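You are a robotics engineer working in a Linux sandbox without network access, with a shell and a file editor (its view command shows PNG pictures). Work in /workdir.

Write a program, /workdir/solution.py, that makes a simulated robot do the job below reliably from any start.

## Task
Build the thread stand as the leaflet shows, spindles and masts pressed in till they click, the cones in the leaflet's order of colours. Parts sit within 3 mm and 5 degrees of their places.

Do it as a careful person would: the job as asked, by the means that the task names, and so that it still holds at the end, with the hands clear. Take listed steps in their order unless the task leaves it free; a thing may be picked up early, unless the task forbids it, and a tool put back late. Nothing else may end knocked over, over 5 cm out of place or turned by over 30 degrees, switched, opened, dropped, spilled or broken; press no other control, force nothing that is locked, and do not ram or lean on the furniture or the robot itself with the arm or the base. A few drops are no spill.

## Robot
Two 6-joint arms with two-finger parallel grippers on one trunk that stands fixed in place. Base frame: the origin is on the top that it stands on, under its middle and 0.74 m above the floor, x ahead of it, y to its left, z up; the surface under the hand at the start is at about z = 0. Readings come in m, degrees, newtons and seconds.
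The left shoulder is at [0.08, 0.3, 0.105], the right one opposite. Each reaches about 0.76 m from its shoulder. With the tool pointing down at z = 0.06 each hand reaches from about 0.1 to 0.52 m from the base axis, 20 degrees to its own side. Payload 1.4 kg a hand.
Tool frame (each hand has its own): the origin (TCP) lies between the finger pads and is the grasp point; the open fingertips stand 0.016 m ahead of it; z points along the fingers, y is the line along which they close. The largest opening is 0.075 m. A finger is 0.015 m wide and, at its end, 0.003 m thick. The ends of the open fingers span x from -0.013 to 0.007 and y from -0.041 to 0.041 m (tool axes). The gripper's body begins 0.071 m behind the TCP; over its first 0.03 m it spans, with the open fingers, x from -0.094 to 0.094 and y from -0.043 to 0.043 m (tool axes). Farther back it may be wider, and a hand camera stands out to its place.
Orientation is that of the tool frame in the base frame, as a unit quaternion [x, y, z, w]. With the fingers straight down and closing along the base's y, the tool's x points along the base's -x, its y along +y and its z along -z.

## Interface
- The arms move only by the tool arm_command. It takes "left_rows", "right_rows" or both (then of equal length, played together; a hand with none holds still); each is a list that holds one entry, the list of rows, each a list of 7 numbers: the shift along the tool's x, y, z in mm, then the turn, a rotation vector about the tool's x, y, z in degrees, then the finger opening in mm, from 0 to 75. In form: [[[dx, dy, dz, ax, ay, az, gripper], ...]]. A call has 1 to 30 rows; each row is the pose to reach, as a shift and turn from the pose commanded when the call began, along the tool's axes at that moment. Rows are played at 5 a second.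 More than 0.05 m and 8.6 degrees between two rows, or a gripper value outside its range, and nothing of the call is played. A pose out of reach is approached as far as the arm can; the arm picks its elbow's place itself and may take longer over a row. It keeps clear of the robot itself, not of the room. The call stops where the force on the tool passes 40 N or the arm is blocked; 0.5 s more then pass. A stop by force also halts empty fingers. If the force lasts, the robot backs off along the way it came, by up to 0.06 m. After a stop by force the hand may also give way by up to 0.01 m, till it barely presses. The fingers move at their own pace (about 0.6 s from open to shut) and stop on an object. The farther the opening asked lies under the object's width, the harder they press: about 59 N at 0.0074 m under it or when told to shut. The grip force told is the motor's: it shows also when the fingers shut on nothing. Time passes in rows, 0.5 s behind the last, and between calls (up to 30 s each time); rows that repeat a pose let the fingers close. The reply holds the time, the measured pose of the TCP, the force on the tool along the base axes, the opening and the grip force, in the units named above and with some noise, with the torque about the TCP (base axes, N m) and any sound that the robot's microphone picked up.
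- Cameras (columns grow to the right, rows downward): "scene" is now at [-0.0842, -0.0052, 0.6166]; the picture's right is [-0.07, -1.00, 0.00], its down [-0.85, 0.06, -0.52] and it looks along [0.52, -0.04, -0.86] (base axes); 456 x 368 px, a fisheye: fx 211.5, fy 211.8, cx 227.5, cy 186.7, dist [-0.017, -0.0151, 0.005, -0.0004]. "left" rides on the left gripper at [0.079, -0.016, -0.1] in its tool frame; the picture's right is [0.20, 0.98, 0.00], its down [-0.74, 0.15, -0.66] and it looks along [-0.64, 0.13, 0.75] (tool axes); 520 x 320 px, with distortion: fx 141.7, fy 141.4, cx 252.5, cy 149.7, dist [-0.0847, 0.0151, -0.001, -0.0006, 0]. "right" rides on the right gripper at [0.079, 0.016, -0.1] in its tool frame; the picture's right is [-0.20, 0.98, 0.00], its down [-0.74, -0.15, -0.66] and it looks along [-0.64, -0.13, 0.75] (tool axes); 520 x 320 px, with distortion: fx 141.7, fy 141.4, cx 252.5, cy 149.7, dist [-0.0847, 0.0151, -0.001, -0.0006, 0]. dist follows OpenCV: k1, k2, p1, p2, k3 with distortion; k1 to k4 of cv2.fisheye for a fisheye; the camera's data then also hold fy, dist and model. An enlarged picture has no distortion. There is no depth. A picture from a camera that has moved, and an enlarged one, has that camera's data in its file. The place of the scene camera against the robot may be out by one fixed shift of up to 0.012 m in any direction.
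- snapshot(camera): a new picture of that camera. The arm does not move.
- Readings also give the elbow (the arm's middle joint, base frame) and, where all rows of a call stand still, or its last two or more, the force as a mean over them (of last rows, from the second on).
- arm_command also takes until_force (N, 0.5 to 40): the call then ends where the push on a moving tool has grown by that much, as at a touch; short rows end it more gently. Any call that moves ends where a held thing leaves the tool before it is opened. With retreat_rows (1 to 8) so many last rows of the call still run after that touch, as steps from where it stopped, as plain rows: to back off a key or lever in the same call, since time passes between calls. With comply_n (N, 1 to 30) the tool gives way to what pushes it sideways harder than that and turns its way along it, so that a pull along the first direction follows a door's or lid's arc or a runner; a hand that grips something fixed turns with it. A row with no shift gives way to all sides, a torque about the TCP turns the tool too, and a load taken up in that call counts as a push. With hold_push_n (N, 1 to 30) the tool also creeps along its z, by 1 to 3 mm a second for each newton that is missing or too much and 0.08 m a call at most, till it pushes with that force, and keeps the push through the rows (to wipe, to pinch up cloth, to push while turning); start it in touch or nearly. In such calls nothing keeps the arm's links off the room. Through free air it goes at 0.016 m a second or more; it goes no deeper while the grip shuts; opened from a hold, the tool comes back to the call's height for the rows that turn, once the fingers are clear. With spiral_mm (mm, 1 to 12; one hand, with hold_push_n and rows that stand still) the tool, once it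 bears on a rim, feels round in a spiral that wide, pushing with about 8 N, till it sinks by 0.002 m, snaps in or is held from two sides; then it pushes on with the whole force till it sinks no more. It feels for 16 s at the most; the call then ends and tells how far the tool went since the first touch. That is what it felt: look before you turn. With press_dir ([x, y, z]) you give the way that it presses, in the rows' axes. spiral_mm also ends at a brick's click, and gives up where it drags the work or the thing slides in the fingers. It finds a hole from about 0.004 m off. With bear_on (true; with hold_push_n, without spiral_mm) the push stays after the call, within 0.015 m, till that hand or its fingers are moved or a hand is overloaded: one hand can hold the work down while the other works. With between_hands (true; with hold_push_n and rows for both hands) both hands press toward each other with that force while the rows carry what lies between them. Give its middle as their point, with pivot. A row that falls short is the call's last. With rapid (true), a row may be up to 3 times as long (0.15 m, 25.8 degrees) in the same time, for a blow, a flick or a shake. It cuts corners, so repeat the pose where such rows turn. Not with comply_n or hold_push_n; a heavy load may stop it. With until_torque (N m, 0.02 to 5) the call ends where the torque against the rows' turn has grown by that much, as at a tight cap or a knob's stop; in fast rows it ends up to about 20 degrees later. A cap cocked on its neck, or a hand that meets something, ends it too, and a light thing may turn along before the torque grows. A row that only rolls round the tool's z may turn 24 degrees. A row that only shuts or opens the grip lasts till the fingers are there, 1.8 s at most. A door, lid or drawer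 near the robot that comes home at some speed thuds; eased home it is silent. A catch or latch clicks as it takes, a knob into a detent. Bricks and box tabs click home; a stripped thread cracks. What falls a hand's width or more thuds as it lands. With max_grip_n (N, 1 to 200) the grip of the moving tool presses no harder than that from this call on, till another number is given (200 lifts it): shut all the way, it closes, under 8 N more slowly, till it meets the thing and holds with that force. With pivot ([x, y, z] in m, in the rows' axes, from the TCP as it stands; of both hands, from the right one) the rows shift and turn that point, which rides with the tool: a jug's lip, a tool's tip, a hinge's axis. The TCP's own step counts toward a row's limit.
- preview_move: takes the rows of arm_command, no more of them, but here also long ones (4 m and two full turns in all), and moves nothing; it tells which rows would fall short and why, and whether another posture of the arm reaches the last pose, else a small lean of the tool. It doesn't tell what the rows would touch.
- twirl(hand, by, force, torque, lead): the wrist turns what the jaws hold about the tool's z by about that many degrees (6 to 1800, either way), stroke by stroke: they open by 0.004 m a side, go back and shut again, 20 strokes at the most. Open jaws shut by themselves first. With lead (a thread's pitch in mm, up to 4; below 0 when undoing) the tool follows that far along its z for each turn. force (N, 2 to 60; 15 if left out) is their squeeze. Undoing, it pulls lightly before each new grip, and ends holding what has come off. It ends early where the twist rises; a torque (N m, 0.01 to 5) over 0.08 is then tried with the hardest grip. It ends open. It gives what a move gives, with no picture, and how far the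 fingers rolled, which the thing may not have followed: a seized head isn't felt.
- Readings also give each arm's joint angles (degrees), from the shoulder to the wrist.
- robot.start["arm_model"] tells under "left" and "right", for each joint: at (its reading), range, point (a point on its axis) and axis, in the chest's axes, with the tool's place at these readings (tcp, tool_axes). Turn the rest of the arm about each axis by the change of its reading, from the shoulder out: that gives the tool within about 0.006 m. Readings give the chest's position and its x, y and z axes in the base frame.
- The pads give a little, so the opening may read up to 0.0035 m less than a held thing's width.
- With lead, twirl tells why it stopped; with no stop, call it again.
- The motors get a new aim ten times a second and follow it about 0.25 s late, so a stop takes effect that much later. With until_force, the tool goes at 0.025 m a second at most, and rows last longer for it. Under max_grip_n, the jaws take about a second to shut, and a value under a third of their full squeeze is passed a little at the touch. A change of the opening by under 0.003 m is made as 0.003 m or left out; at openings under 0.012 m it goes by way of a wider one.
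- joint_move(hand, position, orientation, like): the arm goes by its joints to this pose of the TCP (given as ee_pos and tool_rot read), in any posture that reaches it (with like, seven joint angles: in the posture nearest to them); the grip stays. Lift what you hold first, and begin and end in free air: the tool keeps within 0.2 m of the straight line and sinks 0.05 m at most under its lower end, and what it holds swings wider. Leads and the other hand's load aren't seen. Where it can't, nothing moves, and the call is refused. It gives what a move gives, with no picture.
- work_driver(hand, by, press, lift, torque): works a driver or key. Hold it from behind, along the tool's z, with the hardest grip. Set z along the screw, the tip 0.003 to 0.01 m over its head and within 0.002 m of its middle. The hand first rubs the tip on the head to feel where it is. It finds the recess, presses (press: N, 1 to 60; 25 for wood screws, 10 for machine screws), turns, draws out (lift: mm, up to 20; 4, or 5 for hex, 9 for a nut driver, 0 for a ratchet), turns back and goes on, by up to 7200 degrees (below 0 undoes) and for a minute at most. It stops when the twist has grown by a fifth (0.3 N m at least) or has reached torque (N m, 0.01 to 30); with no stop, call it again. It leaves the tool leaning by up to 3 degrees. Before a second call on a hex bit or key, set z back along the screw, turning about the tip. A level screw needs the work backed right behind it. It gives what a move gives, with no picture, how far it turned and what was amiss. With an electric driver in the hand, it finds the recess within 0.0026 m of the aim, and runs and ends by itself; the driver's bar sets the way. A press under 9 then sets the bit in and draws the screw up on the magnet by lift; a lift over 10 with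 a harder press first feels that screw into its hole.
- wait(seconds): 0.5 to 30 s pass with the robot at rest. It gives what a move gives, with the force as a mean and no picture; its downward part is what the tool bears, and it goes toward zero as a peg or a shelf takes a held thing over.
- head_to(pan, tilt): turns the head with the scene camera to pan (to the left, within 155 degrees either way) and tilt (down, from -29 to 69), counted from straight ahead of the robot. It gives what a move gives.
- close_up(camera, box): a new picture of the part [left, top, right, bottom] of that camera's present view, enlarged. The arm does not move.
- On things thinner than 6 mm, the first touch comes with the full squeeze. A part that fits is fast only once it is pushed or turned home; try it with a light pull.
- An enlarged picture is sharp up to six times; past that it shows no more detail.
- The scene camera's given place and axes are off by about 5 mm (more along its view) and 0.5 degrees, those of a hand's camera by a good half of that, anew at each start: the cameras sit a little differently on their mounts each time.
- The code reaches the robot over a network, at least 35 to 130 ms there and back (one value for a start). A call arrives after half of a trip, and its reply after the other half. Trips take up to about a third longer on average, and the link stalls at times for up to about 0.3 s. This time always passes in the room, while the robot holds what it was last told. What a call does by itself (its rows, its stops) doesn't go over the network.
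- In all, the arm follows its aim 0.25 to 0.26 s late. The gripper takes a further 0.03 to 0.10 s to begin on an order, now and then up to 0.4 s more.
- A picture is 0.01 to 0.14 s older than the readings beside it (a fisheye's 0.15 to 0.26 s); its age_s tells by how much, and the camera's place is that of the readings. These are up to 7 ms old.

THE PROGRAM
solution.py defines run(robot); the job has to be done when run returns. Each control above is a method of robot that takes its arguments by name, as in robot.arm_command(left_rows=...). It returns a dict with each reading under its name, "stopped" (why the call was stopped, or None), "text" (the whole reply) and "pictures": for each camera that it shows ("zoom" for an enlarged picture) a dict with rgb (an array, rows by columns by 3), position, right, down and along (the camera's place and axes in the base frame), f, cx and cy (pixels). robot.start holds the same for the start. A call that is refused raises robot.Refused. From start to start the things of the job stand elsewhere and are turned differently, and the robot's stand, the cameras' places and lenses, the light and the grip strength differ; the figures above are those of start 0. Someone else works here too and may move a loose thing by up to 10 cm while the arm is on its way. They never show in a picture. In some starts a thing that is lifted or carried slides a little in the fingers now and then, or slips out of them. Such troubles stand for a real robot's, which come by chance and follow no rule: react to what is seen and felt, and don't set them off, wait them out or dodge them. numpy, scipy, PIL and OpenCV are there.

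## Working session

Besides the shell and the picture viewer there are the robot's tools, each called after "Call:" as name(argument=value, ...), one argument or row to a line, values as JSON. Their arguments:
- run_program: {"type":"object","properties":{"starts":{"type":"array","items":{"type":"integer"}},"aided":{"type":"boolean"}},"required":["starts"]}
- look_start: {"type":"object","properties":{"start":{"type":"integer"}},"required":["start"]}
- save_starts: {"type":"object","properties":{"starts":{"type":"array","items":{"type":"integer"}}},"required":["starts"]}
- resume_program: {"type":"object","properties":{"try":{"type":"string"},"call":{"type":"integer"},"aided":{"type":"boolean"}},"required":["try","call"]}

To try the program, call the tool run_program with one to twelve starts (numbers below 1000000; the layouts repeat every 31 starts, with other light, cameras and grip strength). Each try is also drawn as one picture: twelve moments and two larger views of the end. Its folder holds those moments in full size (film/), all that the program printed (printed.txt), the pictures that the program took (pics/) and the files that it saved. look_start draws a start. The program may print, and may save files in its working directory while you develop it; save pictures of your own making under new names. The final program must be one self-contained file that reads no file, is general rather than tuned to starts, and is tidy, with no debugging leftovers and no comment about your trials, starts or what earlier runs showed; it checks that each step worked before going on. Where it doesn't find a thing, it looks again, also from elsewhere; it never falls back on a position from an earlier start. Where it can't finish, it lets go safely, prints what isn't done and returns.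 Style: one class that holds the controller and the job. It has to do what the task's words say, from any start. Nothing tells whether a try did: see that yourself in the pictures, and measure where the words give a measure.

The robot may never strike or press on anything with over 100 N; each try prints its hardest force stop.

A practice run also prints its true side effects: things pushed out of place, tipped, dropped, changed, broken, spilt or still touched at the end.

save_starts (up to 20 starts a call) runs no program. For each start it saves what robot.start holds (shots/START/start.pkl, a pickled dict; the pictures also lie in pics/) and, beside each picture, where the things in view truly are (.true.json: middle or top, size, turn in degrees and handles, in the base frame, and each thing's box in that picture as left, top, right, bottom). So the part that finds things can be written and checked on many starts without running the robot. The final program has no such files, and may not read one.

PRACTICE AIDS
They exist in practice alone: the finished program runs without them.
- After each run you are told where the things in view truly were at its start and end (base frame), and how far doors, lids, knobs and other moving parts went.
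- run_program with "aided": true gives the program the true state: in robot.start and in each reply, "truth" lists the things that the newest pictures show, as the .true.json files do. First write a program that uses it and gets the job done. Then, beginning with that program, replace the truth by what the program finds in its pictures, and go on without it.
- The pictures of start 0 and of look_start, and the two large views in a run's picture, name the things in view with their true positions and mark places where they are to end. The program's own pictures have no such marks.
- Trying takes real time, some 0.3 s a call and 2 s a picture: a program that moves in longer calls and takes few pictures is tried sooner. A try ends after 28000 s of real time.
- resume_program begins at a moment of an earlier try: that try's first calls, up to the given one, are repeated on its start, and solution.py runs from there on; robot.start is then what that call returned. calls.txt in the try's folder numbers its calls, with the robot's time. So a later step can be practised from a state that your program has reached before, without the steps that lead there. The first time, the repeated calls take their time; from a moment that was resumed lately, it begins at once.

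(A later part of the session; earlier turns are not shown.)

```bash
cd /workdir && cat src/70_job.py | tail -n +471
```

```text
            mount = mount_from_fingertips(View(view.data, arm.given_mount), arm.width)
            if mount is not None:
                arm.mount = mount
                return

    def find_base(self):
        for pan, tilt in ((-5, 55), (15, 55), (-25, 50)):
            self.call('head_to', pan=pan, tilt=tilt)
            self.scene = View(self.robot.snapshot(camera='scene')['pictures']['scene'])
            for guess in base_guesses(self.scene):
                sighting = sight_base(self.zoom(None, apply(guess, BASE_CORNERS), 0.03), guess, 0.04)
                if sighting and sighting.marks >= 9:
                    self.base = level_frame(self.scene.T @ inverse(sighting.view.T) @ guess)
                    self.scene = self.scene.moved(self.base @ inverse(guess) @ sighting.view.T)
                    sighting = sight_base(self.zoom(None, apply(self.base, BASE_CORNERS), 0.015), self.base, 0.006)
                    self.scene = View(self.scene.data, sighting.view.T, white_of(sighting.view, self.base))
                    return
        raise Hitch('the base is not to be seen')

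    def read_leaflet(self):
        leaflet = next(t for t in self.fixtures if t.kind == 'leaflet')
        for points in (apply(leaflet.T, LEAFLET_CONES.reshape(-1, 3)), leaflet.outline):
            order = colour_order(self.zoom(None, points, 0.02), leaflet.T)
            if order:
                return order
        raise Hitch('the colours on the leaflet could not be read')

    def calibrate_arm(self, arm):
        """Shows the base to the hand's camera from several sides."""
        side = SIDE[arm.hand]
        for place, yaw, tilt in (([-0.08, 0.1, 0.2], 25, 25), ([0.0, 0.05, 0.24], 0, 35), ([0.0, -0.03, 0.2], 25, 40),
                                 ([0.05, 0.1, 0.2], -20, 25), ([0.0, 0.3, 0.22], -65, 15)):
            point = np.array(place) * [1, side, 1]
            self.hover(arm, point, heading(apply(self.bench, point) - arm_foot(arm.hand)) + yaw * side, tilt)
        self.park(arm)
        if arm.white is None:
            raise Hitch(f'the {arm.hand} camera does not see the base')

    def prepare(self):
        for arm in self.arms:
            self.rise(arm, 0.2)
            self.calibrate_mount(arm)
            self.park(arm)
        self.find_base()
        self.bench = self.base
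        self.fixtures += [Thing('ground', np.eye(4), [Block((-0.3, 1), (-1, 1), (-0.2, 0))]),
                          Thing('ground', self.bench, [MAT]), Thing('rest', self.bench, BAR_REST),
                          Thing('leaflet', self.bench @ LEAFLET_PLACE, [LEAFLET])]
        self.fixtures += [Thing('leaflet', self.bench @ T, [block]) for T, block in NEIGHBOURS]
        self.slots = stand_slots(self.read_leaflet())
        self.survey()
        for arm in self.arms:
            self.calibrate_arm(arm)
        self.seek(SQUEEZE)

    # ------------------------------------------------------------ choosing

    def lift_for(self, part):
        """The straight way by which a part comes free of what it stands in or on."""
        foot = apply(inverse(self.base), part.T[:3, 3])
        entries = [slot.entry + slot.T[2, 3] - foot[2] for slot in self.slots
                   if slot.kind == part.kind and np.linalg.norm(foot[:2] - slot.T[:2, 3]) < 0.01 and part.lean < 30]
        return max([0.04] + [entry + 0.018 for entry in entries]) * UP

    def way_to(self, targets, arm, grip, obstacles, bound=NEVER):
        """The cheapest way to bring a part in this grip to one of the targets: slots, each with its price."""
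        best = None
        for slot, price in sorted(targets, key=lambda target: target[1]):
            if price >= bound or slot.entry and not grip.camera_below and slot.kind != 'bar':
                continue
            part = slot.part(self.base)
            eased = part.kind == 'holder' and not slot.entry and part.lean < 10
            way = best_way(arm, part, grip.eased() if eased else grip, (slot.entry + 0.018 if slot.entry else 0.04) * UP,
                           obstacles, bound - price, self.scene.eye if slot.entry else None, slot.pressed)
            if way:
                bound = way.cost + price
                best = way._replace(cost=bound, slot=slot)
        return best

    def plan(self, part, targets, arms, bound=NEVER, but=None):
        """The cheapest plan to take the part to one of the targets."""
        best, obstacles, lift = None, self.obstacles(but or part), self.lift_for(part)
        beside = [Thing('ground', t.T, t.solids) if t.kind in ('base', 'rack') and part.lean > 45
                  and t.distance(part.centre) < 0.015 and t.box[1, 2] < part.centre[2] else t for t in obstacles]
        least = min([NEVER] + [price for _, price in targets])
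        for grip, arm in product(grips(part.kind), arms):
            left = bound - grip.cost
            take = left > least and best_way(arm, part, grip, lift, beside, left - least)
            put = take and self.way_to(targets, arm, grip, obstacles, left - take.cost)
            if put:
                bound = grip.cost + take.cost + put.cost
                best = Plan(bound, arm, part, grip, take, put, targets)
        return best

    def free_places(self, part):
        """Level places within easy reach that have the most room round them."""
        others = [t for t in self.obstacles(part) if t.kind != 'ground']
        places = grid(np.arange(-0.28, 0.16, 0.02), np.arange(-0.36, 0.52, 0.02), MAT_Z - BASE_Z).reshape(-1, 3)
        to_edge = abs(Block(*zip(MAT.low[:2], MAT.high[:2]), (-1, 1)).distance(places))
        places = apply(self.bench, places[to_edge > 0.03])
        reach = np.min([abs(np.linalg.norm((places - arm_foot(hand))[:, :2], axis=1) - 0.31) for hand in SIDE], axis=0)
        room = np.min([t.distance(places + 0.01 * UP) for t in others], axis=0)
        parked = [link for hand in SIDE for link in arm_links(hand, parked_joints(hand))]
        in_view = clearances(np.linspace(places, self.scene.eye, 24, axis=1), parked + HEAD_POST, 0.04)
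        merit = np.minimum(room, 0.09) - 0.3 * np.maximum(reach - 0.04, 0) + 2 * in_view
        for _ in range(4):
            place = places[np.argmax(merit)]
            merit[np.linalg.norm(places - place, axis=1) < 0.11] = -1
            yield place

    def spots(self, part, lying):
        """Slots where the part may be set down for a while, lying or standing."""
        poses, entry, turns = [], 0.0, resting_turns(part.kind, heading(self.bench[:3, 1]))
        if part.kind in RODS and not lying:
            poses, entry = [self.rack.T @ pose(at) for kind, at in RACK_SOCKETS if self.rack and kind == part.kind], 0.018
        elif part.kind == 'bar' and not lying:
            poses = [self.bench @ BAR_ON_REST]
        else:
            for place, R in product(self.free_places(part), turns if part.kind == 'bar' else turns[1:] if lying else turns[:1]):
                height = self.floor(place) - ((part.corners - part.middle) @ R.T)[:, 2].min()
                poses.append(pose(np.r_[place[:2], height] - R @ part.middle, R))
        others = [t for t in self.obstacles(part) if t.kind not in ('ground', 'rest', 'rack' if entry else '')]
        return [Slot('a free place', part.kind, inverse(self.base) @ T, entry, part.colour) for T in poses
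                if clearances(part.at(T).points()[None], others)[0] > 0.012]

    def detour(self, part, targets, bound):
        """A plan that first sets the part down where it is better to take."""
        best, aside = None, []
        for lying in (False, True):
            onward, limit = targets + aside, bound - REGRIP
            for spot in self.spots(part, lying):
                then = self.plan(spot.part(self.base), onward, self.arms, limit, part)
                if then:
                    aside, limit = aside + [(spot, REGRIP + then.cost)], min(limit, then.cost + 3)
            best = self.plan(part, aside, self.arms, bound) or best
            bound = best.cost if best else bound
        return best

    def make_room(self, part):
        """A plan that takes away a loose thing that lies close beside the part."""
        for other in self.loose:
            if other.kind not in RODS and other is not part and other.distance(part.points(0.01)).min() < 0.03:
                targets = [(spot, REGRIP * lying) for lying in (False, True) for spot in self.spots(other, lying)
                           if spot.part(self.base).distance(part.points(0.01)).min() > 0.05]
                plan = self.plan(other, targets, self.arms, 20)
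                if plan:
                    return plan

    def choose(self, slots):
        """The plan for the next part of this step. What lies on the base is in the way, and goes first."""
        parts = [t for t in self.loose if t.kind == slots[0].kind]
        in_way = [t for t in parts if Thing('base', self.base).distance(t.points()).min() < 0.003 and t.centre[2] > BASE_Z]
        options = []
        for part in sorted(in_way or parts, key=lambda t: (t.lean < 45) == (t.kind == 'cone')):
            others = [t for t in self.loose if t is not part]
            targets = [(slot, 0.0) for slot in slots if slot.colour == part.colour
                       and all(t.distance(slot.part(self.base).points(0.01)).min() > 0.002 for t in others)][:1]
            plan = self.plan(part, targets, self.arms)
            if plan and plan.cost < 5:
                return plan
            options.append((plan.cost if plan else NEVER, part, targets, plan))
        for cost, part, targets, plan in sorted(options, key=lambda option: option[0]):
            plan = cost > 9 and self.detour(part, targets, cost) or plan
            plan = (not plan or plan.take.cost > 15) and self.make_room(part) or plan
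            if plan:
                return plan
        raise Hitch(f'there is no way to take a {slots[0].kind}')

    # ------------------------------------------------------------ handling

    def approach(self, plan):
        """Brings the open hand near the part and looks at it. Gives the plan for the part as it lies now."""
        arm = plan.arm
        for _ in range(4):
            arm.opening = arm.loose_opening = plan.take.opening
            with shunning(arm, plan.take.T):
                self.travel(arm, shifted(plan.take.T, plan.take.free))
            self.register(arm)
            before, part = plan.part, self.look_at(plan.part, arm)
            self.replace(before, part)
            if part is None:
                self.mirages.append(before)
                raise Hitch(f'a {before.kind} is not where it was')
            if gap(before.T, part.T)[0] < 0.006 and gap(before.T, part.T)[1] < 7:
                take = plan.take._replace(T=part.T @ inverse(before.T) @ plan.take.T)
                return plan._replace(part=part, take=take)
            plan = self.plan(part, plan.targets, [arm], plan.cost + 6)
            if plan is None:
                raise Hitch(f'a {part.kind} lies otherwise than thought')
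        raise Hitch(f'a {part.kind} does not keep still')

    def take(self, plan):
        """Grips the part and lifts it. The fingertips touch the ground beside a lying rod."""
        arm, part, T = plan.arm, plan.part, plan.take.T
        for share in (0.75, 0.15):
            self.glide(arm, shifted(T, share * plan.take.free))
            if gap(arm.tool, shifted(T, share * plan.take.free))[0] > 0.009:
                arm.halted = True
                raise Hitch(f'something is in the way to the {part.kind}')
        if part.kind in RODS and part.lean > 45:
            self.settle(arm, shifted(T, 0.15 * plan.take.free), np.zeros((1, 3)), 0.0015)
            self.glide(arm, shifted(T, -0.004 * UP), 0.004)
        else:
            self.glide(arm, T, 0.005)
            self.settle(arm, T, np.zeros((1, 3)), 0.0015)
        self.set_fingers(arm, 0.0, max_grip_n=SQUEEZE[part.kind])
        self.replace(part, None)
        arm.presses = 0
        if not 0.5 * plan.grip.width < arm.width < plan.grip.width + 0.005:
            raise Hitch(f'the fingers did not close on the {part.kind}')
        held, grip = inverse(arm.tool) @ part.T, inverse(part.T) @ T
        R = swing(held[:3, :3] @ grip[:3, 1], [0, 1, 0]) @ held[:3, :3]
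        arm.held = part.at(pose(apply(held, grip[:3, 3]) * [1, 0, 1] - R @ grip[:3, 3], R))
        self.lift(arm, part, plan.take.carry)

    def in_rack(self, part):
        return bool(self.rack) and part.kind in RODS and self.rack.distance(part.T[:3, 3]) < -0.005

    def lift(self, arm, part, carry):
        """Lifts the gripped part. A rod that leans in its hole is first set upright, or it would take the rack along."""
        start = arm.tool
        if self.in_rack(part):
            pivot = apply(part.T, 0.008 * UP)
            start = pose(pivot, swing(part.T[:3, 2], UP)) @ pose(-pivot) @ start
            self.glide(arm, start, 0.004)
        self.glide(arm, shifted(start, carry))
        if self.in_rack(part) and self.rack_hangs(part.T[:3, 3]):
            self.glide(arm, start)
            arm.held = None
            raise Hitch(f'the {part.kind} sticks in the rack')

    def rack_hangs(self, socket):
        """Whether the rack is seen lifted at this socket."""
        view, others = self.zoom(None, self.rack.points(), 0.04), self.things(self.rack)
        still = fit(self.rack, [view], resting_spread(self.rack, 0.003), others, 2)
        free = fit(self.rack.at(shifted(self.rack.T, 0.012 * UP)), [view], motions([0.004, 0.004, 0.01], [4, 5, 2]), others)
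        return free.match > max(still.match + 0.08, 0.4) and apply(free.T @ inverse(self.rack.T), socket)[2] > socket[2] + 0.012

    def tool_for(self, arm, goal, near):
        """The tool's pose that puts the held part at `goal`, turned about its axis to lie nearest to `near`."""
        spin = heading((inverse(goal) @ near @ arm.held.T)[:3, 0])
        if arm.held.kind == 'bar':
            spin = 180 * round(spin / 180)
        return goal @ pose([0, 0, 0], turn(UP, spin)) @ inverse(arm.held.T)

    def guiding_points(self, arm):
        return apply(arm.held.T, MAST_HOLES if arm.held.kind == 'bar' else np.zeros((1, 3)))

    def heights_over(self, arm, slot):
        return (apply(arm.tool, self.guiding_points(arm)) - (self.base @ slot.T)[:3, 3])[:, 2]

    def on_pins(self, slot, doubt):
        """The bar's place on the masts' pins as they stand; the masts may lean by about `doubt` degrees."""
        offsets = []
        for hole, mast in zip(apply(self.base, MAST_HOLES), [part for part in self.built() if part.kind == 'mast']):
            spread = motions(np.zeros(3), [0.3 + doubt, doubt, 0], about=hole, centre=mast.centre)
            now = fit(mast, [self.zoom(None, mast.points(), 0.012)], spread, self.things())
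            offsets.append(apply(now.T - mast.T, [0, 0, mast.height]) * (now.match > LEAST_MATCH['mast']))
        yaw = (offsets[1] - offsets[0]) @ self.base[:3, 0] / np.ptp(MAST_HOLES[:, 1])
        return nudged(self.base @ slot.T, np.r_[np.mean(offsets, axis=0)[:2], 0, 0, 0, yaw])

    def shoulder_turn(self, arm, q):
        """The turn of the shoulder alone that lowers the held part, at posture q, by a millimetre."""
        before, after = (apply(tool_pose(arm.hand, q + k * SHOULDER), self.guiding_points(arm)) for k in (0, 1))
        return SHOULDER * 0.001 / (before - after)[:, 2].mean()

    def dip(self, arm, millimetres):
        """Lowers the held part by the shoulder alone: joints that start together do not keep step."""
        before = joints_for(arm.hand, arm.command)
        after = bearing(arm, arm.q) + millimetres * self.shoulder_turn(arm, arm.q) + 1.6 * FRICTION
        self.play(arm, [tool_pose(arm.hand, before + t * SHOULDER * (after - before)) for t in (0.4, 0.7, 1)])

    def aim(self, arm, slot, way, goal):
        """Holds the part, by sight, where a dip will take it into the mouth of `goal`."""
        tolerance = 0.0015 if slot.kind == 'cone' else 0.0007 if slot.kind == 'bar' else 0.0005
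        for attempt in range(5):
            self.register(arm)
            if not self.gauge(arm):
                raise Hitch(f'{slot.name} is not to be seen in the fingers')
            q = arm.joints_to(shifted(self.tool_for(arm, goal, way.T), (slot.entry + 0.002) * UP))
            height = np.clip(1000 * (self.heights_over(arm, slot).mean() - slot.entry), 4.5, 7)
            T, points = arm.tool_at(q - (height - 2) * self.shoulder_turn(arm, q)), self.guiding_points(arm)
            misses = apply(T, points) - apply(arm.tool, points)
            if attempt and np.linalg.norm(misses[:, :2], axis=1).max() < 1.4 * tolerance and abs(misses[:, 2]).max() < 0.003:
                return
            if abs(misses).max() > 0.004:
                self.glide(arm, T)
            self.settle(arm, T, points, tolerance)

    def press(self, arm, slot, way):
        """Pushes a rod straight down, harder and harder, till it clicks."""
        seat, self.clicked = self.tool_for(arm, self.base @ slot.T, way.T), False
        arm.presses += 1
        for force in range(6, 34, 3):
            height = self.heights_over(arm, slot)[0]
            if self.clicked or height < -0.008 or force > 12 and height > slot.entry - 0.005:
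                break
            q = pushing(arm.hand, arm.joints_to(shifted(seat, height * UP)), arm.held.T[:3, 3], force)
            self.play(arm, [tool_pose(arm.hand, np.clip(q, JOINT_LOW + 0.5, JOINT_HIGH - 0.5))] * 2)
        self.play(arm, [blend(arm.command, arm.read, t) for t in (0.4, 0.7, 0.9)])
        return self.clicked

    def insert(self, arm, way):
        """Puts the held part into or onto its place. After a miss it aims anew, and a little to the sides."""
        slot = way.slot
        along = unit((self.base @ slot.T)[:3, 3] * [1, 1, 0] - self.scene.eye * [1, 1, 0])
        across = cross(UP, along)
        for tries, offset in enumerate((0, 0, -along, along, across, -across, -2 * along, 2 * along)):
            if arm.presses > 2:
                arm.held, arm.presses = arm.held.turned([1, 0, 0], 180), 0
                raise Hitch(f'{slot.name} does not click, so it may be upside down')
            self.track_base()
            goal = self.on_pins(slot, 0.1 + 0.1 * tries) if slot.kind == 'bar' else self.base @ slot.T
            goal = shifted(goal, 0.001 * offset)
            self.aim(arm, slot, way, goal)
            seat, self.clicked = self.tool_for(arm, goal, way.T), False
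            self.dip(arm, 1000 * (self.heights_over(arm, slot).mean() - slot.entry) + 4.5)
            self.glide(arm, shifted(seat, (slot.entry - 0.01) * UP), 0.004)
            depth = slot.entry - self.heights_over(arm, slot).max()
            if slot.pressed and depth > 0.0037 and (self.clicked or self.press(arm, slot, way)):
                return
            if not slot.pressed and depth > 0.0055:
                self.glide(arm, shifted(seat, 0.0005 * UP), 0.007)
                if self.heights_over(arm, slot).max() < 0.008:
                    return
            unsure = slot.pressed and (arm.presses > 0 or tries % 3 == 2)
            self.glide(arm, shifted(seat, (slot.entry + (0.025 if unsure else 0.008)) * UP), 0.007)
            if unsure:
                self.gauge(arm, unsure)
        raise Hitch(f'{slot.name} does not go in')

    def back_out(self, arm, slot):
        """Draws the held part straight off the place; one that does not come is to be let go where it is."""
        def depth():
            return slot.entry - self.heights_over(arm, slot).min() if arm.held else -np.inf

        for _ in range(3):
            with forgiving():
                if depth() > -0.004:
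                    self.glide(arm, shifted(arm.tool, (depth() + 0.02) * UP), 0.007)
        if depth() > 0:
            arm.held = None

    def set_down(self, arm, way):
        """Lowers the held part till it rests on the free place."""
        part = arm.held.at(way.T @ arm.held.T)
        self.glide(arm, shifted(way.T, (self.floor(part.centre) - part.box[0, 2] - 0.001) * UP), 0.006)

    def put(self, arm, targets, unsure=True):
        """Brings the held part to one of the targets, and lets it go there."""
        def find_way():
            return self.way_to(targets, arm, Grip(inverse(arm.held.T), arm.width + 0.0015), self.obstacles())

        for _ in range(3):
            way, before = find_way(), arm.held.T
            if way is None:
                raise Hitch(f'the {arm.held.kind} cannot be put down in this grip')
            with shunning(arm, way.T):
                self.travel(arm, shifted(way.T, way.carry))
            self.register(arm)
            self.gauge(arm, unsure)
            if gap(before, arm.held.T)[0] < 0.006 and gap(before, arm.held.T)[1] < 6:
                break
        try:
            with shunning(arm, way.T):
                (self.insert if way.slot.entry else self.set_down)(arm, way)
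        except Hitch:
            self.back_out(arm, way.slot)
            raise
        arm.held, way.slot.done = None, True
        self.set_fingers(arm, way.opening)
        self.glide(arm, shifted(arm.tool, way.free))

    def carry_out(self, plan):
        """Takes a part and puts it in its place; if that fails with the part in the hand, it is set down."""
        arm = plan.arm
        with forgiving():
            arm.failures += 1
            if arm.failures % 3 == 0:
                arm.forget()
                self.calibrate_arm(arm)
            plan = self.approach(plan)
            with shunning(arm, plan.take.T):
                self.take(plan)
            self.put(arm, plan.targets, not self.in_rack(plan.part))
            arm.failures = 0
        for aside in (False, True, True):
            with forgiving():
                if arm.held:
                    self.rise(arm, 0.04)
                    self.put(arm, [(spot, REGRIP * lying) for lying in (False, True) for spot in self.spots(arm.held, lying)]
                             if aside else plan.targets)
        self.stand_clear(arm)

    def stand_clear(self, arm):
        """Opens the hand, lifts it off whatever it is at, and takes the arm out of the way."""
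        for _ in range(3):
            with forgiving():
                part, arm.held = arm.held and arm.held.at(arm.tool @ arm.held.T), None
                if part:
                    self.glide(arm, shifted(arm.tool, (self.floor(part.centre) - part.box[0, 2]) * UP))
                if arm.opening == 0 or arm.halted:
                    self.set_fingers(arm, arm.loose_opening)
                    self.rise(arm, 0.08)
                return self.park(arm)

    # ------------------------------------------------------------ the whole

    def build(self):
        stuck = 0
        for _ in range(ROUNDS):
            self.track_base(far=True)
            self.survey()
            if not self.inspect():
                continue
            slots = self.step()
            if not slots or stuck > 2:
                return
            try:
                self.seek([slots[0].kind])
                plan = self.choose(slots)
            except Hitch as hitch:
                print(f'looking again: {hitch}')
                self.loose, self.mirages, stuck = [t for t in self.loose if t.kind != slots[0].kind], [], stuck + 1
                for arm in self.arms:
                    self.stand_clear(arm)
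                continue
            self.carry_out(plan)

    def run(self):
        try:
            self.prepare()
            self.build()
        except Hitch as hitch:
            print(f'giving up: {hitch}')
        for arm in self.arms:
            self.stand_clear(arm)
        waiting = [slot.name for slot in self.slots if not slot.done]
        print('not done: ' + ', '.join(waiting or ['the stand']) if waiting or not self.slots else 'the stand is built')


def run(robot):
    Job(robot).run()
```

Call:
run_program(
  starts=[124,125,126,127,128,130,132,133,135,136,139,143],
  aided=true,
)

```text
start 124: the program ran to its end; ended at 1462 s after 1305 calls; force stops 0; side effects: none; picture: runs/021_start124/film.png
truly, at the start (base frame, m): stand base middle [0.362, -0.108, 0.018], turned -90.0 degrees; cone holder middle [0.479, 0.061, 0.031], turned 14.0 degrees; machine cone middle [0.205, 0.073, 0.054], turned 69.0 degrees; cone holder middle [0.483, -0.034, 0.031], turned 0.0 degrees; machine cone middle [0.354, 0.225, 0.054], turned 32.0 degrees; cone holder middle [0.177, -0.208, 0.028], turned -135.0 degrees; machine cone middle [0.208, 0.205, 0.054], turned 154.0 degrees; cone holder middle [0.496, -0.106, 0.031], turned 115.0 degrees; machine cone middle [0.338, 0.127, 0.054], turned 150.0 degrees; cone holder middle [0.468, -0.217, 0.031], turned -156.0 degrees; machine cone middle [0.461, 0.208, 0.054], turned 71.0 degrees; guide bar middle [0.285, -0.067, 0.017], turned -90.0 degrees; spindle middle [0.248, -0.358, 0.071], turned 0.0 degrees; spindle middle [0.29, -0.358, 0.071], turned 0.0 degrees; spindle middle [0.332, -0.358, 0.071], turned 0.0 degrees; mast middle [0.458, -0.358, 0.104], turned 0.0 degrees
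truly, at the end (base frame, m): stand base middle [0.362, -0.108, 0.018], turned -90.0 degrees; cone holder middle [0.371, 0.009, 0.055], turned -37.0 degrees; machine cone middle [0.37, 0.009, 0.082], turned 69.0 degrees; cone holder middle [0.371, -0.049, 0.055], turned 5.0 degrees; machine cone middle [0.372, -0.048, 0.082], turned -18.0 degrees; cone holder middle [0.372, -0.223, 0.055], turned -110.0 degrees; machine cone middle [0.371, -0.106, 0.082], turned 135.0 degrees; cone holder middle [0.371, -0.107, 0.055], turned 145.0 degrees; machine cone middle [0.37, -0.166, 0.082], turned 161.0 degrees; cone holder middle [0.371, -0.165, 0.055], turned -122.0 degrees; machine cone middle [0.371, -0.225, 0.082], turned 71.0 degrees; guide bar middle [0.285, -0.067, 0.017], turned -90.0 degrees; mast middle [0.496, -0.338, 0.101], turned -120.0 degrees; mast middle [0.371, 0.047, 0.098], turned 51.0 degrees; pink banded cone middle [0.065, 0.605, 0.048], turned 0.0 degrees; orange banded cone middle [0.065, 0.527, 0.048], turned 70.0 degrees
not done: mast 2, the guide bar

start 125: the program ran to its end; ended at 1079 s after 910 calls; force stops 0; side effects: none; picture: runs/021_start125/film.png
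truly, at the start (base frame, m): stand base middle [0.359, -0.103, 0.018], turned -90.0 degrees; cone holder middle [0.178, -0.055, 0.029], turned -167.0 degrees; machine cone middle [0.461, -0.018, 0.054], turned -134.0 degrees; cone holder middle [0.522, 0.152, 0.031], turned 133.0 degrees; machine cone middle [0.463, 0.229, 0.054], turned 151.0 degrees; cone holder middle [0.48, -0.103, 0.031], turned 0.0 degrees; machine cone middle [0.121, 0.082, 0.019], turned -100.0 degrees; cone holder middle [0.53, -0.423, 0.031], turned 108.0 degrees; machine cone middle [0.233, 0.231, 0.054], turned -10.0 degrees; cone holder middle [0.365, -0.429, 0.031], turned -158.0 degrees; machine cone middle [0.38, 0.176, 0.054], turned 114.0 degrees; guide bar middle [0.245, -0.103, 0.024], turned -90.0 degrees; spindle middle [0.244, -0.353, 0.071], turned 0.0 degrees; spindle middle [0.286, -0.353, 0.071], turned 0.0 degrees; spindle middle [0.328, -0.353, 0.071], turned 0.0 degrees; mast middle [0.454, -0.353, 0.104], turned 0.0 degrees
truly, at the end (base frame, m): stand base middle [0.359, -0.103, 0.018], turned -90.0 degrees; cone holder middle [0.369, -0.161, 0.055], turned -167.0 degrees; machine cone middle [0.368, 0.014, 0.082], turned -167.0 degrees; cone holder middle [0.369, 0.014, 0.055], turned 41.0 degrees; machine cone middle [0.369, -0.044, 0.082], turned 91.0 degrees; cone holder middle [0.369, -0.044, 0.055], turned 30.0 degrees; machine cone middle [0.368, -0.104, 0.082], turned -127.0 degrees; cone holder middle [0.368, -0.22, 0.055], turned 179.0 degrees; machine cone middle [0.369, -0.162, 0.082], turned -30.0 degrees; cone holder middle [0.368, -0.103, 0.055], turned -57.0 degrees; machine cone middle [0.368, -0.22, 0.082], turned 104.0 degrees; guide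 bar middle [0.369, -0.103, 0.171], turned -90.0 degrees; mast middle [0.369, 0.052, 0.098], turned 49.0 degrees; mast middle [0.368, -0.258, 0.099], turned 50.0 degrees; pink banded cone middle [0.065, 0.605, 0.048], turned 0.0 degrees; orange banded cone middle [0.065, 0.527, 0.048], turned 70.0 degrees
the stand is built

start 126: the program ran to its end; ended at 994 s after 822 calls; force stops 0; side effects: none; picture: runs/021_start126/film.png
truly, at the start (base frame, m): stand base middle [0.35, -0.106, 0.018], turned -90.0 degrees; cone holder middle [0.468, 0.103, 0.031], turned -18.0 degrees; machine cone middle [0.477, 0.202, 0.054], turned -5.0 degrees; cone holder middle [0.474, 0.038, 0.031], turned -167.0 degrees; machine cone middle [0.235, 0.21, 0.054], turned -122.0 degrees; cone holder middle [0.471, -0.105, 0.031], turned 0.0 degrees; machine cone middle [0.197, 0.133, 0.054], turned -8.0 degrees; cone holder middle [0.47, -0.032, 0.031], turned 174.0 degrees; machine cone middle [0.314, 0.124, 0.054], turned -95.0 degrees; cone holder middle [0.414, -0.446, 0.031], turned -75.0 degrees; machine cone middle [0.381, 0.189, 0.054], turned 112.0 degrees; guide bar middle [0.203, -0.078, 0.017], turned 112.0 degrees; spindle middle [0.236, -0.357, 0.071], turned 0.0 degrees; spindle middle [0.278, -0.357, 0.071], turned 0.0 degrees; spindle middle [0.32, -0.356, 0.071], turned 0.0 degrees; spindle middle [0.362, -0.356, 0.071], turned 0.0 degrees
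truly, at the end (base frame, m): stand base middle [0.35, -0.106, 0.018], turned -90.0 degrees; cone holder middle [0.358, 0.011, 0.055], turned -67.0 degrees; machine cone middle [0.358, 0.011, 0.082], turned 89.0 degrees; cone holder middle [0.359, -0.048, 0.055], turned 143.0 degrees; machine cone middle [0.359, -0.048, 0.082], turned -132.0 degrees; cone holder middle [0.36, -0.164, 0.055], turned 30.0 degrees; machine cone middle [0.359, -0.106, 0.082], turned -7.0 degrees; cone holder middle [0.359, -0.107, 0.055], turned -166.0 degrees; machine cone middle [0.359, -0.164, 0.082], turned -94.0 degrees; cone holder middle [0.36, -0.222, 0.055], turned 25.0 degrees; machine cone middle [0.361, -0.221, 0.082], turned 103.0 degrees; guide bar middle [0.358, -0.106, 0.17], turned -89.0 degrees; mast middle [0.358, 0.049, 0.098], turned 52.0 degrees; mast middle [0.36, -0.261, 0.098], turned 61.0 degrees; pink banded cone middle [0.065, 0.605, 0.048], turned 0.0 degrees; orange banded cone middle [0.065, 0.527, 0.048], turned 70.0 degrees
the stand is built

start 127: the program ran to its end; ended at 1158 s after 964 calls; force stops 0; side effects: none; picture: runs/021_start127/film.png
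truly, at the start (base frame, m): stand base middle [0.358, -0.1, 0.018], turned -90.0 degrees; cone holder middle [0.483, 0.105, 0.031], turned 113.0 degrees; machine cone middle [0.314, 0.125, 0.054], turned -115.0 degrees; cone holder middle [0.174, 0.003, 0.029], turned -173.0 degrees; machine cone middle [0.269, 0.212, 0.054], turned -101.0 degrees; cone holder middle [0.47, -0.137, 0.031], turned -33.0 degrees; machine cone middle [0.118, 0.137, 0.019], turned -89.0 degrees; cone holder middle [0.478, -0.271, 0.031], turned 148.0 degrees; machine cone middle [0.476, 0.233, 0.054], turned 152.0 degrees; cone holder middle [0.452, -0.436, 0.031], turned -176.0 degrees; machine cone middle [0.341, 0.194, 0.054], turned -165.0 degrees; guide bar middle [0.262, -0.101, 0.024], turned -86.0 degrees; spindle middle [0.244, -0.35, 0.071], turned 0.0 degrees; spindle middle [0.286, -0.35, 0.071], turned 0.0 degrees; spindle middle [0.328, -0.35, 0.071], turned 0.0 degrees; spindle middle [0.37, -0.35, 0.071], turned 0.0 degrees
truly, at the end (base frame, m): stand base middle [0.358, -0.1, 0.018], turned -90.0 degrees; cone holder middle [0.369, 0.016, 0.055], turned 65.0 degrees; machine cone middle [0.369, 0.017, 0.082], turned -145.0 degrees; cone holder middle [0.368, -0.158, 0.055], turned -169.0 degrees; machine cone middle [0.368, -0.043, 0.082], turned -112.0 degrees; cone holder middle [0.368, -0.042, 0.055], turned -17.0 degrees; machine cone middle [0.367, -0.101, 0.082], turned 40.0 degrees; cone holder middle [0.368, -0.217, 0.055], turned -167.0 degrees; machine cone middle [0.368, -0.158, 0.082], turned 91.0 degrees; cone holder middle [0.368, -0.101, 0.055], turned -106.0 degrees; machine cone middle [0.367, -0.217, 0.082], turned -175.0 degrees; guide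 bar middle [0.368, -0.1, 0.17], turned -90.0 degrees; mast middle [0.368, 0.055, 0.098], turned 52.0 degrees; mast middle [0.368, -0.255, 0.099], turned 51.0 degrees; pink banded cone middle [0.065, 0.605, 0.048], turned 0.0 degrees; orange banded cone middle [0.065, 0.527, 0.048], turned 70.0 degrees
the stand is built

start 128: the program ran to its end; ended at 1145 s after 976 calls; force stops 0; side effects: none; picture: runs/021_start128/film.png
truly, at the start (base frame, m): stand base middle [0.358, -0.1, 0.018], turned -90.0 degrees; cone holder middle [0.458, 0.062, 0.031], turned 177.0 degrees; machine cone middle [0.476, 0.233, 0.054], turned 156.0 degrees; cone holder middle [0.48, -0.027, 0.031], turned 0.0 degrees; machine cone middle [0.295, 0.212, 0.054], turned 50.0 degrees; cone holder middle [0.459, -0.239, 0.031], turned 42.0 degrees; machine cone middle [0.114, 0.092, 0.019], turned 92.0 degrees; cone holder middle [0.457, -0.115, 0.031], turned 150.0 degrees; machine cone middle [0.218, 0.208, 0.054], turned -173.0 degrees; cone holder middle [0.566, -0.399, 0.031], turned -44.0 degrees; machine cone middle [0.385, 0.247, 0.054], turned -37.0 degrees; guide bar middle [0.177, -0.17, 0.006], turned 90.0 degrees; spindle middle [0.244, -0.35, 0.071], turned 0.0 degrees; spindle middle [0.286, -0.35, 0.071], turned 0.0 degrees; spindle middle [0.328, -0.35, 0.071], turned 0.0 degrees; spindle middle [0.37, -0.35, 0.071], turned 0.0 degrees
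truly, at the end (base frame, m): stand base middle [0.358, -0.1, 0.018], turned -90.0 degrees; cone holder middle [0.369, -0.042, 0.055], turned 136.0 degrees; machine cone middle [0.369, 0.016, 0.082], turned 96.0 degrees; cone holder middle [0.368, -0.157, 0.055], turned -7.0 degrees; machine cone middle [0.368, -0.041, 0.082], turned -9.0 degrees; cone holder middle [0.369, 0.016, 0.055], turned 111.0 degrees; machine cone middle [0.367, -0.1, 0.082], turned 119.0 degrees; cone holder middle [0.368, -0.099, 0.055], turned 159.0 degrees; machine cone middle [0.367, -0.157, 0.082], turned 168.0 degrees; cone holder middle [0.368, -0.216, 0.055], turned -15.0 degrees; machine cone middle [0.368, -0.215, 0.082], turned -47.0 degrees; guide bar middle [0.368, -0.099, 0.17], turned 90.0 degrees; mast middle [0.368, 0.055, 0.098], turned 50.0 degrees; mast middle [0.369, -0.255, 0.098], turned 50.0 degrees; pink banded cone middle [0.065, 0.605, 0.048], turned 0.0 degrees; orange banded cone middle [0.065, 0.527, 0.048], turned 70.0 degrees
the stand is built

start 130: the program ran to its end; ended at 2331 s after 1911 calls; force stops 0; side effects: none; picture: runs/021_start130/film.png
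truly, at the start (base frame, m): stand base middle [0.358, -0.1, 0.018], turned -90.0 degrees; cone holder middle [0.483, 0.213, 0.031], turned -133.0 degrees; machine cone middle [0.494, 0.088, 0.054], turned -1.0 degrees; cone holder middle [0.461, -0.037, 0.031], turned 141.0 degrees; machine cone middle [0.255, 0.33, 0.019], turned 2.0 degrees; cone holder middle [0.467, -0.175, 0.031], turned 47.0 degrees; machine cone middle [0.295, 0.159, 0.054], turned 76.0 degrees; cone holder middle [0.574, -0.41, 0.031], turned 121.0 degrees; machine cone middle [0.113, 0.088, 0.019], turned 101.0 degrees; cone holder middle [0.479, -0.271, 0.031], turned 85.0 degrees; machine cone middle [0.41, 0.149, 0.054], turned 11.0 degrees; guide bar middle [0.185, -0.121, 0.012], turned -76.0 degrees; spindle middle [0.244, -0.35, 0.071], turned 0.0 degrees; spindle middle [0.286, -0.35, 0.071], turned 0.0 degrees; spindle middle [0.328, -0.35, 0.071], turned 0.0 degrees; spindle middle [0.37, -0.35, 0.071], turned 0.0 degrees
truly, at the end (base frame, m): stand base middle [0.359, -0.1, 0.018], turned -90.0 degrees; cone holder middle [0.369, -0.216, 0.055], turned 154.0 degrees; machine cone middle [0.37, 0.017, 0.082], turned -30.0 degrees; cone holder middle [0.369, -0.041, 0.055], turned 120.0 degrees; machine cone middle [0.37, -0.042, 0.082], turned 144.0 degrees; cone holder middle [0.369, 0.017, 0.055], turned 78.0 degrees; machine cone middle [0.37, -0.101, 0.082], turned 76.0 degrees; cone holder middle [0.369, -0.158, 0.055], turned -178.0 degrees; machine cone middle [0.369, -0.159, 0.082], turned 98.0 degrees; cone holder middle [0.369, -0.1, 0.055], turned 165.0 degrees; machine cone middle [0.368, -0.215, 0.082], turned 3.0 degrees; guide bar middle [0.185, -0.121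, 0.011], turned -76.0 degrees; mast middle [0.368, 0.055, 0.098], turned 51.0 degrees; mast middle [0.435, -0.348, 0.101], turned 5.0 degrees; pink banded cone middle [0.065, 0.605, 0.048], turned 0.0 degrees; orange banded cone middle [0.065, 0.527, 0.048], turned 70.0 degrees
not done: mast 2, the guide bar

start 132: the program ran to its end; ended at 1219 s after 1012 calls; force stops 0; side effects: none; picture: runs/021_start132/film.png
truly, at the start (base frame, m): stand base middle [0.345, -0.103, 0.018], turned -89.0 degrees; cone holder middle [0.485, -0.164, 0.031], turned -10.0 degrees; machine cone middle [0.42, 0.14, 0.054], turned 129.0 degrees; cone holder middle [0.455, -0.07, 0.031], turned -33.0 degrees; machine cone middle [0.311, 0.325, 0.019], turned 170.0 degrees; cone holder middle [0.439, 0.23, 0.031], turned 23.0 degrees; machine cone middle [0.237, 0.13, 0.054], turned 101.0 degrees; cone holder middle [0.17, -0.242, 0.029], turned -27.0 degrees; machine cone middle [0.324, 0.15, 0.054], turned -16.0 degrees; cone holder middle [0.476, -0.268, 0.031], turned 151.0 degrees; machine cone middle [0.193, 0.218, 0.054], turned 76.0 degrees; guide bar middle [0.231, -0.105, 0.024], turned -89.0 degrees; spindle middle [0.235, -0.355, 0.071], turned 1.0 degrees; spindle middle [0.277, -0.355, 0.071], turned 1.0 degrees; spindle middle [0.319, -0.354, 0.071], turned 1.0 degrees; mast middle [0.445, -0.351, 0.104], turned 1.0 degrees
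truly, at the end (base frame, m): stand base middle [0.345, -0.103, 0.018], turned -89.0 degrees; cone holder middle [0.351, 0.013, 0.055], turned 15.0 degrees; machine cone middle [0.35, 0.014, 0.082], turned 80.0 degrees; cone holder middle [0.352, -0.045, 0.055], turned -23.0 degrees; machine cone middle [0.352, -0.044, 0.082], turned 67.0 degrees; cone holder middle [0.354, -0.103, 0.055], turned -46.0 degrees; machine cone middle [0.354, -0.103, 0.082], turned 93.0 degrees; cone holder middle [0.357, -0.219, 0.055], turned 28.0 degrees; machine cone middle [0.356, -0.162, 0.082], turned -14.0 degrees; cone holder middle [0.356, -0.161, 0.055], turned -137.0 degrees; machine cone middle [0.358, -0.219, 0.082], turned 18.0 degrees; guide bar middle [0.355, -0.104, 0.17], turned -89.0 degrees; mast middle [0.351, 0.051, 0.098], turned 52.0 degrees; mast middle [0.357, -0.259, 0.098], turned -134.0 degrees; pink banded cone middle [0.065, 0.605, 0.048], turned 0.0 degrees; orange banded cone middle [0.065, 0.527, 0.048], turned 70.0 degrees
the stand is built

start 133: the program ran to its end; ended at 2692 s after 2400 calls; force stops 0; side effects: none; picture: runs/021_start133/film.png
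truly, at the start (base frame, m): stand base middle [0.351, -0.117, 0.018], turned -88.0 degrees; cone holder middle [0.447, 0.029, 0.031], turned 148.0 degrees; machine cone middle [0.432, 0.215, 0.054], turned 32.0 degrees; cone holder middle [0.47, -0.04, 0.031], turned 2.0 degrees; machine cone middle [0.181, 0.083, 0.054], turned 135.0 degrees; cone holder middle [0.473, -0.113, 0.031], turned 2.0 degrees; machine cone middle [0.445, 0.127, 0.054], turned -82.0 degrees; cone holder middle [0.476, -0.186, 0.031], turned 2.0 degrees; machine cone middle [0.21, 0.299, 0.019], turned -179.0 degrees; machine cone middle [0.356, 0.195, 0.054], turned -158.0 degrees; guide bar middle [0.248, -0.148, 0.024], turned -92.0 degrees; spindle middle [0.246, -0.372, 0.071], turned 2.0 degrees; spindle middle [0.288, -0.37, 0.071], turned 2.0 degrees; spindle middle [0.33, -0.368, 0.071], turned 2.0 degrees; spindle middle [0.372, -0.367, 0.071], turned 2.0 degrees; spindle middle [0.414, -0.365, 0.071], turned 2.0 degrees
truly, at the end (base frame, m): stand base middle [0.351, -0.117, 0.018], turned -88.0 degrees; cone holder middle [0.363, -0.174, 0.055], turned 175.0 degrees; machine cone middle [0.355, 0.0, 0.082], turned -37.0 degrees; cone holder middle [0.356, -0.001, 0.055], turned 14.0 degrees; machine cone middle [0.358, -0.059, 0.082], turned 127.0 degrees; cone holder middle [0.358, -0.059, 0.055], turned 15.0 degrees; machine cone middle [0.36, -0.116, 0.082], turned -60.0 degrees; cone holder middle [0.361, -0.117, 0.055], turned 69.0 degrees; machine cone middle [0.362, -0.174, 0.082], turned 96.0 degrees; cone holder middle [0.365, -0.232, 0.055], turned -108.0 degrees; machine cone middle [0.365, -0.233, 0.082], turned -177.0 degrees; guide bar middle [0.248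, -0.148, 0.024], turned -92.0 degrees; mast middle [0.355, 0.038, 0.098], turned 44.0 degrees; mast middle [0.368, -0.273, 0.099], turned 52.0 degrees; spindle block middle [0.372, -0.367, 0.021], turned -88.0 degrees; pink banded cone middle [0.065, 0.605, 0.048], turned 0.0 degrees
CRASH ution.py", line 2334, in g
    if NC[0]==CAP: raise RuntimeError('call cap')
                   ^^^^^^^^^^^^^^^^^^^^^^^^^^^^^^
RuntimeError: call cap

start 135: the program ran to its end; ended at 1963 s after 1343 calls; force stops 0; side effects: none; picture: runs/021_start135/film.png
truly, at the start (base frame, m): stand base middle [0.339, 0.1, 0.018], turned -87.0 degrees; cone holder middle [0.454, 0.251, 0.031], turned 3.0 degrees; machine cone middle [0.385, 0.337, 0.054], turned 3.0 degrees; cone holder middle [0.464, 0.192, 0.031], turned -167.0 degrees; machine cone middle [0.319, 0.334, 0.054], turned -73.0 degrees; cone holder middle [0.442, 0.046, 0.031], turned 82.0 degrees; machine cone middle [0.195, 0.359, 0.054], turned -109.0 degrees; cone holder middle [0.446, -0.026, 0.031], turned 130.0 degrees; machine cone middle [0.46, 0.393, 0.054], turned 57.0 degrees; cone holder middle [0.551, -0.217, 0.031], turned -101.0 degrees; machine cone middle [0.34, 0.442, 0.054], turned 172.0 degrees; guide bar middle [0.161, 0.088, 0.017], turned -118.0 degrees; spindle middle [0.278, -0.153, 0.071], turned 3.0 degrees; spindle middle [0.32, -0.151, 0.071], turned 3.0 degrees; spindle middle [0.362, -0.15, 0.071], turned 3.0 degrees; spindle middle [0.404, -0.148, 0.071], turned 3.0 degrees
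truly, at the end (base frame, m): stand base middle [0.339, 0.1, 0.018], turned -87.0 degrees; cone holder middle [0.345, 0.158, 0.055], turned -66.0 degrees; machine cone middle [0.342, 0.216, 0.082], turned -54.0 degrees; cone holder middle [0.342, 0.216, 0.055], turned 166.0 degrees; machine cone middle [0.402, 0.258, 0.043], turned -83.0 degrees; cone holder middle [0.348, 0.1, 0.055], turned 65.0 degrees; machine cone middle [0.347, 0.1, 0.082], turned 123.0 degrees; cone holder middle [0.35, 0.042, 0.055], turned 113.0 degrees; machine cone middle [0.349, 0.043, 0.082], turned -20.0 degrees; cone holder middle [0.354, -0.016, 0.055], turned -29.0 degrees; machine cone middle [0.353, -0.015, 0.082], turned 75.0 degrees; guide bar middle [0.161, 0.088, 0.017], turned -118.0 degrees; spindle middle [0.346, 0.158, 0.065], turned 24.0 degrees; mast middle [0.446, -0.146, 0.104], turned 2.0 degrees; mast middle [0.488, -0.144, 0.104], turned 2.0 degrees; orange banded cone middle [0.065, 0.727, 0.048], turned 70.0 degrees
not done: cone 2, mast 1, mast 2, the guide bar

start 136: the program ran to its end; ended at 965 s after 821 calls; force stops 0; side effects: none; picture: runs/021_start136/film.png
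truly, at the start (base frame, m): stand base middle [0.358, -0.15, 0.018], turned -90.0 degrees; cone holder middle [0.485, 0.034, 0.031], turned 145.0 degrees; machine cone middle [0.263, 0.173, 0.054], turned 127.0 degrees; cone holder middle [0.48, -0.077, 0.031], turned 0.0 degrees; machine cone middle [0.35, 0.198, 0.054], turned -129.0 degrees; cone holder middle [0.467, -0.153, 0.031], turned -14.0 degrees; machine cone middle [0.255, 0.085, 0.054], turned 100.0 degrees; cone holder middle [0.578, -0.406, 0.031], turned 87.0 degrees; machine cone middle [0.413, 0.12, 0.054], turned -82.0 degrees; cone holder middle [0.464, -0.317, 0.031], turned -112.0 degrees; machine cone middle [0.492, 0.16, 0.054], turned -163.0 degrees; guide bar middle [0.185, -0.099, 0.011], turned 96.0 degrees; spindle middle [0.244, -0.4, 0.071], turned 0.0 degrees; spindle middle [0.286, -0.4, 0.071], turned 0.0 degrees; spindle middle [0.328, -0.4, 0.071], turned 0.0 degrees; mast middle [0.454, -0.4, 0.104], turned 0.0 degrees
truly, at the end (base frame, m): stand base middle [0.359, -0.15, 0.018], turned -90.0 degrees; cone holder middle [0.368, -0.208, 0.055], turned 117.0 degrees; machine cone middle [0.369, -0.035, 0.082], turned 126.0 degrees; cone holder middle [0.369, -0.034, 0.055], turned 9.0 degrees; machine cone middle [0.368, -0.092, 0.082], turned -179.0 degrees; cone holder middle [0.369, -0.092, 0.055], turned -4.0 degrees; machine cone middle [0.368, -0.149, 0.082], turned 100.0 degrees; cone holder middle [0.368, -0.265, 0.055], turned 85.0 degrees; machine cone middle [0.368, -0.209, 0.082], turned -83.0 degrees; cone holder middle [0.368, -0.15, 0.055], turned -46.0 degrees; machine cone middle [0.368, -0.265, 0.082], turned -153.0 degrees; guide bar middle [0.369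, -0.152, 0.17], turned 90.0 degrees; mast middle [0.368, 0.004, 0.098], turned 42.0 degrees; mast middle [0.368, -0.306, 0.098], turned 50.0 degrees; pink banded cone middle [0.065, 0.555, 0.048], turned 0.0 degrees; orange banded cone middle [0.065, 0.477, 0.048], turned 70.0 degrees
the stand is built

start 139: the program ran to its end; ended at 1296 s after 1065 calls; force stops 0; side effects: none; picture: runs/021_start139/film.png
truly, at the start (base frame, m): stand base middle [0.349, -0.11, 0.018], turned -92.0 degrees; cone holder middle [0.476, 0.031, 0.031], turned -2.0 degrees; machine cone middle [0.45, 0.215, 0.054], turned -180.0 degrees; cone holder middle [0.473, -0.042, 0.031], turned -2.0 degrees; machine cone middle [0.279, 0.312, 0.019], turned -12.0 degrees; cone holder middle [0.471, -0.254, 0.031], turned -80.0 degrees; machine cone middle [0.207, 0.201, 0.054], turned -147.0 degrees; cone holder middle [0.443, -0.105, 0.031], turned -92.0 degrees; machine cone middle [0.364, 0.104, 0.054], turned -19.0 degrees; cone holder middle [0.358, -0.451, 0.031], turned 53.0 degrees; machine cone middle [0.485, 0.102, 0.054], turned -41.0 degrees; guide bar middle [0.236, -0.106, 0.024], turned -92.0 degrees; spindle middle [0.225, -0.355, 0.071], turned -2.0 degrees; spindle middle [0.267, -0.357, 0.071], turned -2.0 degrees; spindle middle [0.309, -0.359, 0.071], turned -2.0 degrees; spindle middle [0.351, -0.36, 0.071], turned -2.0 degrees
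truly, at the end (base frame, m): stand base middle [0.349, -0.11, 0.018], turned -92.0 degrees; cone holder middle [0.363, 0.006, 0.055], turned -17.0 degrees; machine cone middle [0.363, 0.007, 0.082], turned 117.0 degrees; cone holder middle [0.359, -0.11, 0.055], turned 24.0 degrees; machine cone middle [0.36, -0.052, 0.082], turned -110.0 degrees; cone holder middle [0.354, -0.226, 0.055], turned -13.0 degrees; machine cone middle [0.359, -0.11, 0.082], turned -160.0 degrees; cone holder middle [0.36, -0.052, 0.055], turned -46.0 degrees; machine cone middle [0.356, -0.167, 0.082], turned -12.0 degrees; cone holder middle [0.356, -0.168, 0.055], turned 150.0 degrees; machine cone middle [0.353, -0.226, 0.082], turned -14.0 degrees; guide bar middle [0.36, -0.112, 0.17], turned -92.0 degrees; mast middle [0.365, 0.044, 0.098], turned 38.0 degrees; mast middle [0.353, -0.266, 0.098], turned 55.0 degrees; pink banded cone middle [0.065, 0.605, 0.048], turned 0.0 degrees; orange banded cone middle [0.065, 0.527, 0.048], turned 70.0 degrees
the stand is built

start 143: the program ran to its end; ended at 1266 s after 1056 calls; force stops 0; side effects: none; picture: runs/021_start143/film.png
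truly, at the start (base frame, m): stand base middle [0.352, -0.138, 0.018], turned -92.0 degrees; cone holder middle [0.477, 0.004, 0.031], turned -2.0 degrees; machine cone middle [0.414, 0.095, 0.054], turned -2.0 degrees; cone holder middle [0.481, 0.079, 0.031], turned 135.0 degrees; machine cone middle [0.273, 0.105, 0.054], turned -100.0 degrees; cone holder middle [0.48, -0.077, 0.031], turned -34.0 degrees; machine cone middle [0.469, 0.166, 0.054], turned -89.0 degrees; cone holder middle [0.448, -0.165, 0.031], turned -88.0 degrees; machine cone middle [0.198, 0.096, 0.054], turned -9.0 degrees; cone holder middle [0.449, -0.293, 0.031], turned -164.0 degrees; machine cone middle [0.158, 0.258, 0.019], turned -154.0 degrees; guide bar middle [0.192, -0.155, 0.012], turned -86.0 degrees; spindle middle [0.231, -0.385, 0.071], turned -2.0 degrees; spindle middle [0.273, -0.386, 0.071], turned -2.0 degrees; spindle middle [0.315, -0.387, 0.071], turned -2.0 degrees; mast middle [0.436, -0.388, 0.104], turned 0.0 degrees
truly, at the end (base frame, m): stand base middle [0.352, -0.138, 0.018], turned -92.0 degrees; cone holder middle [0.361, -0.139, 0.055], turned 4.0 degrees; machine cone middle [0.364, -0.021, 0.082], turned -43.0 degrees; cone holder middle [0.358, -0.255, 0.055], turned 91.0 degrees; machine cone middle [0.362, -0.082, 0.082], turned -92.0 degrees; cone holder middle [0.36, -0.196, 0.055], turned -5.0 degrees; machine cone middle [0.36, -0.138, 0.082], turned -81.0 degrees; cone holder middle [0.365, -0.022, 0.055], turned -40.0 degrees; machine cone middle [0.36, -0.196, 0.082], turned -10.0 degrees; cone holder middle [0.362, -0.081, 0.055], turned -95.0 degrees; machine cone middle [0.359, -0.256, 0.082], turned 109.0 degrees; guide bar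 middle [0.192, -0.155, 0.012], turned -86.0 degrees; mast middle [0.373, -0.314, 0.011], turned -91.0 degrees; mast middle [0.366, 0.017, 0.098], turned 48.0 degrees; pink banded cone middle [0.065, 0.555, 0.048], turned 0.0 degrees; orange banded cone middle [0.065, 0.477, 0.048], turned 70.0 degrees
not done: mast 2, the guide bar
```

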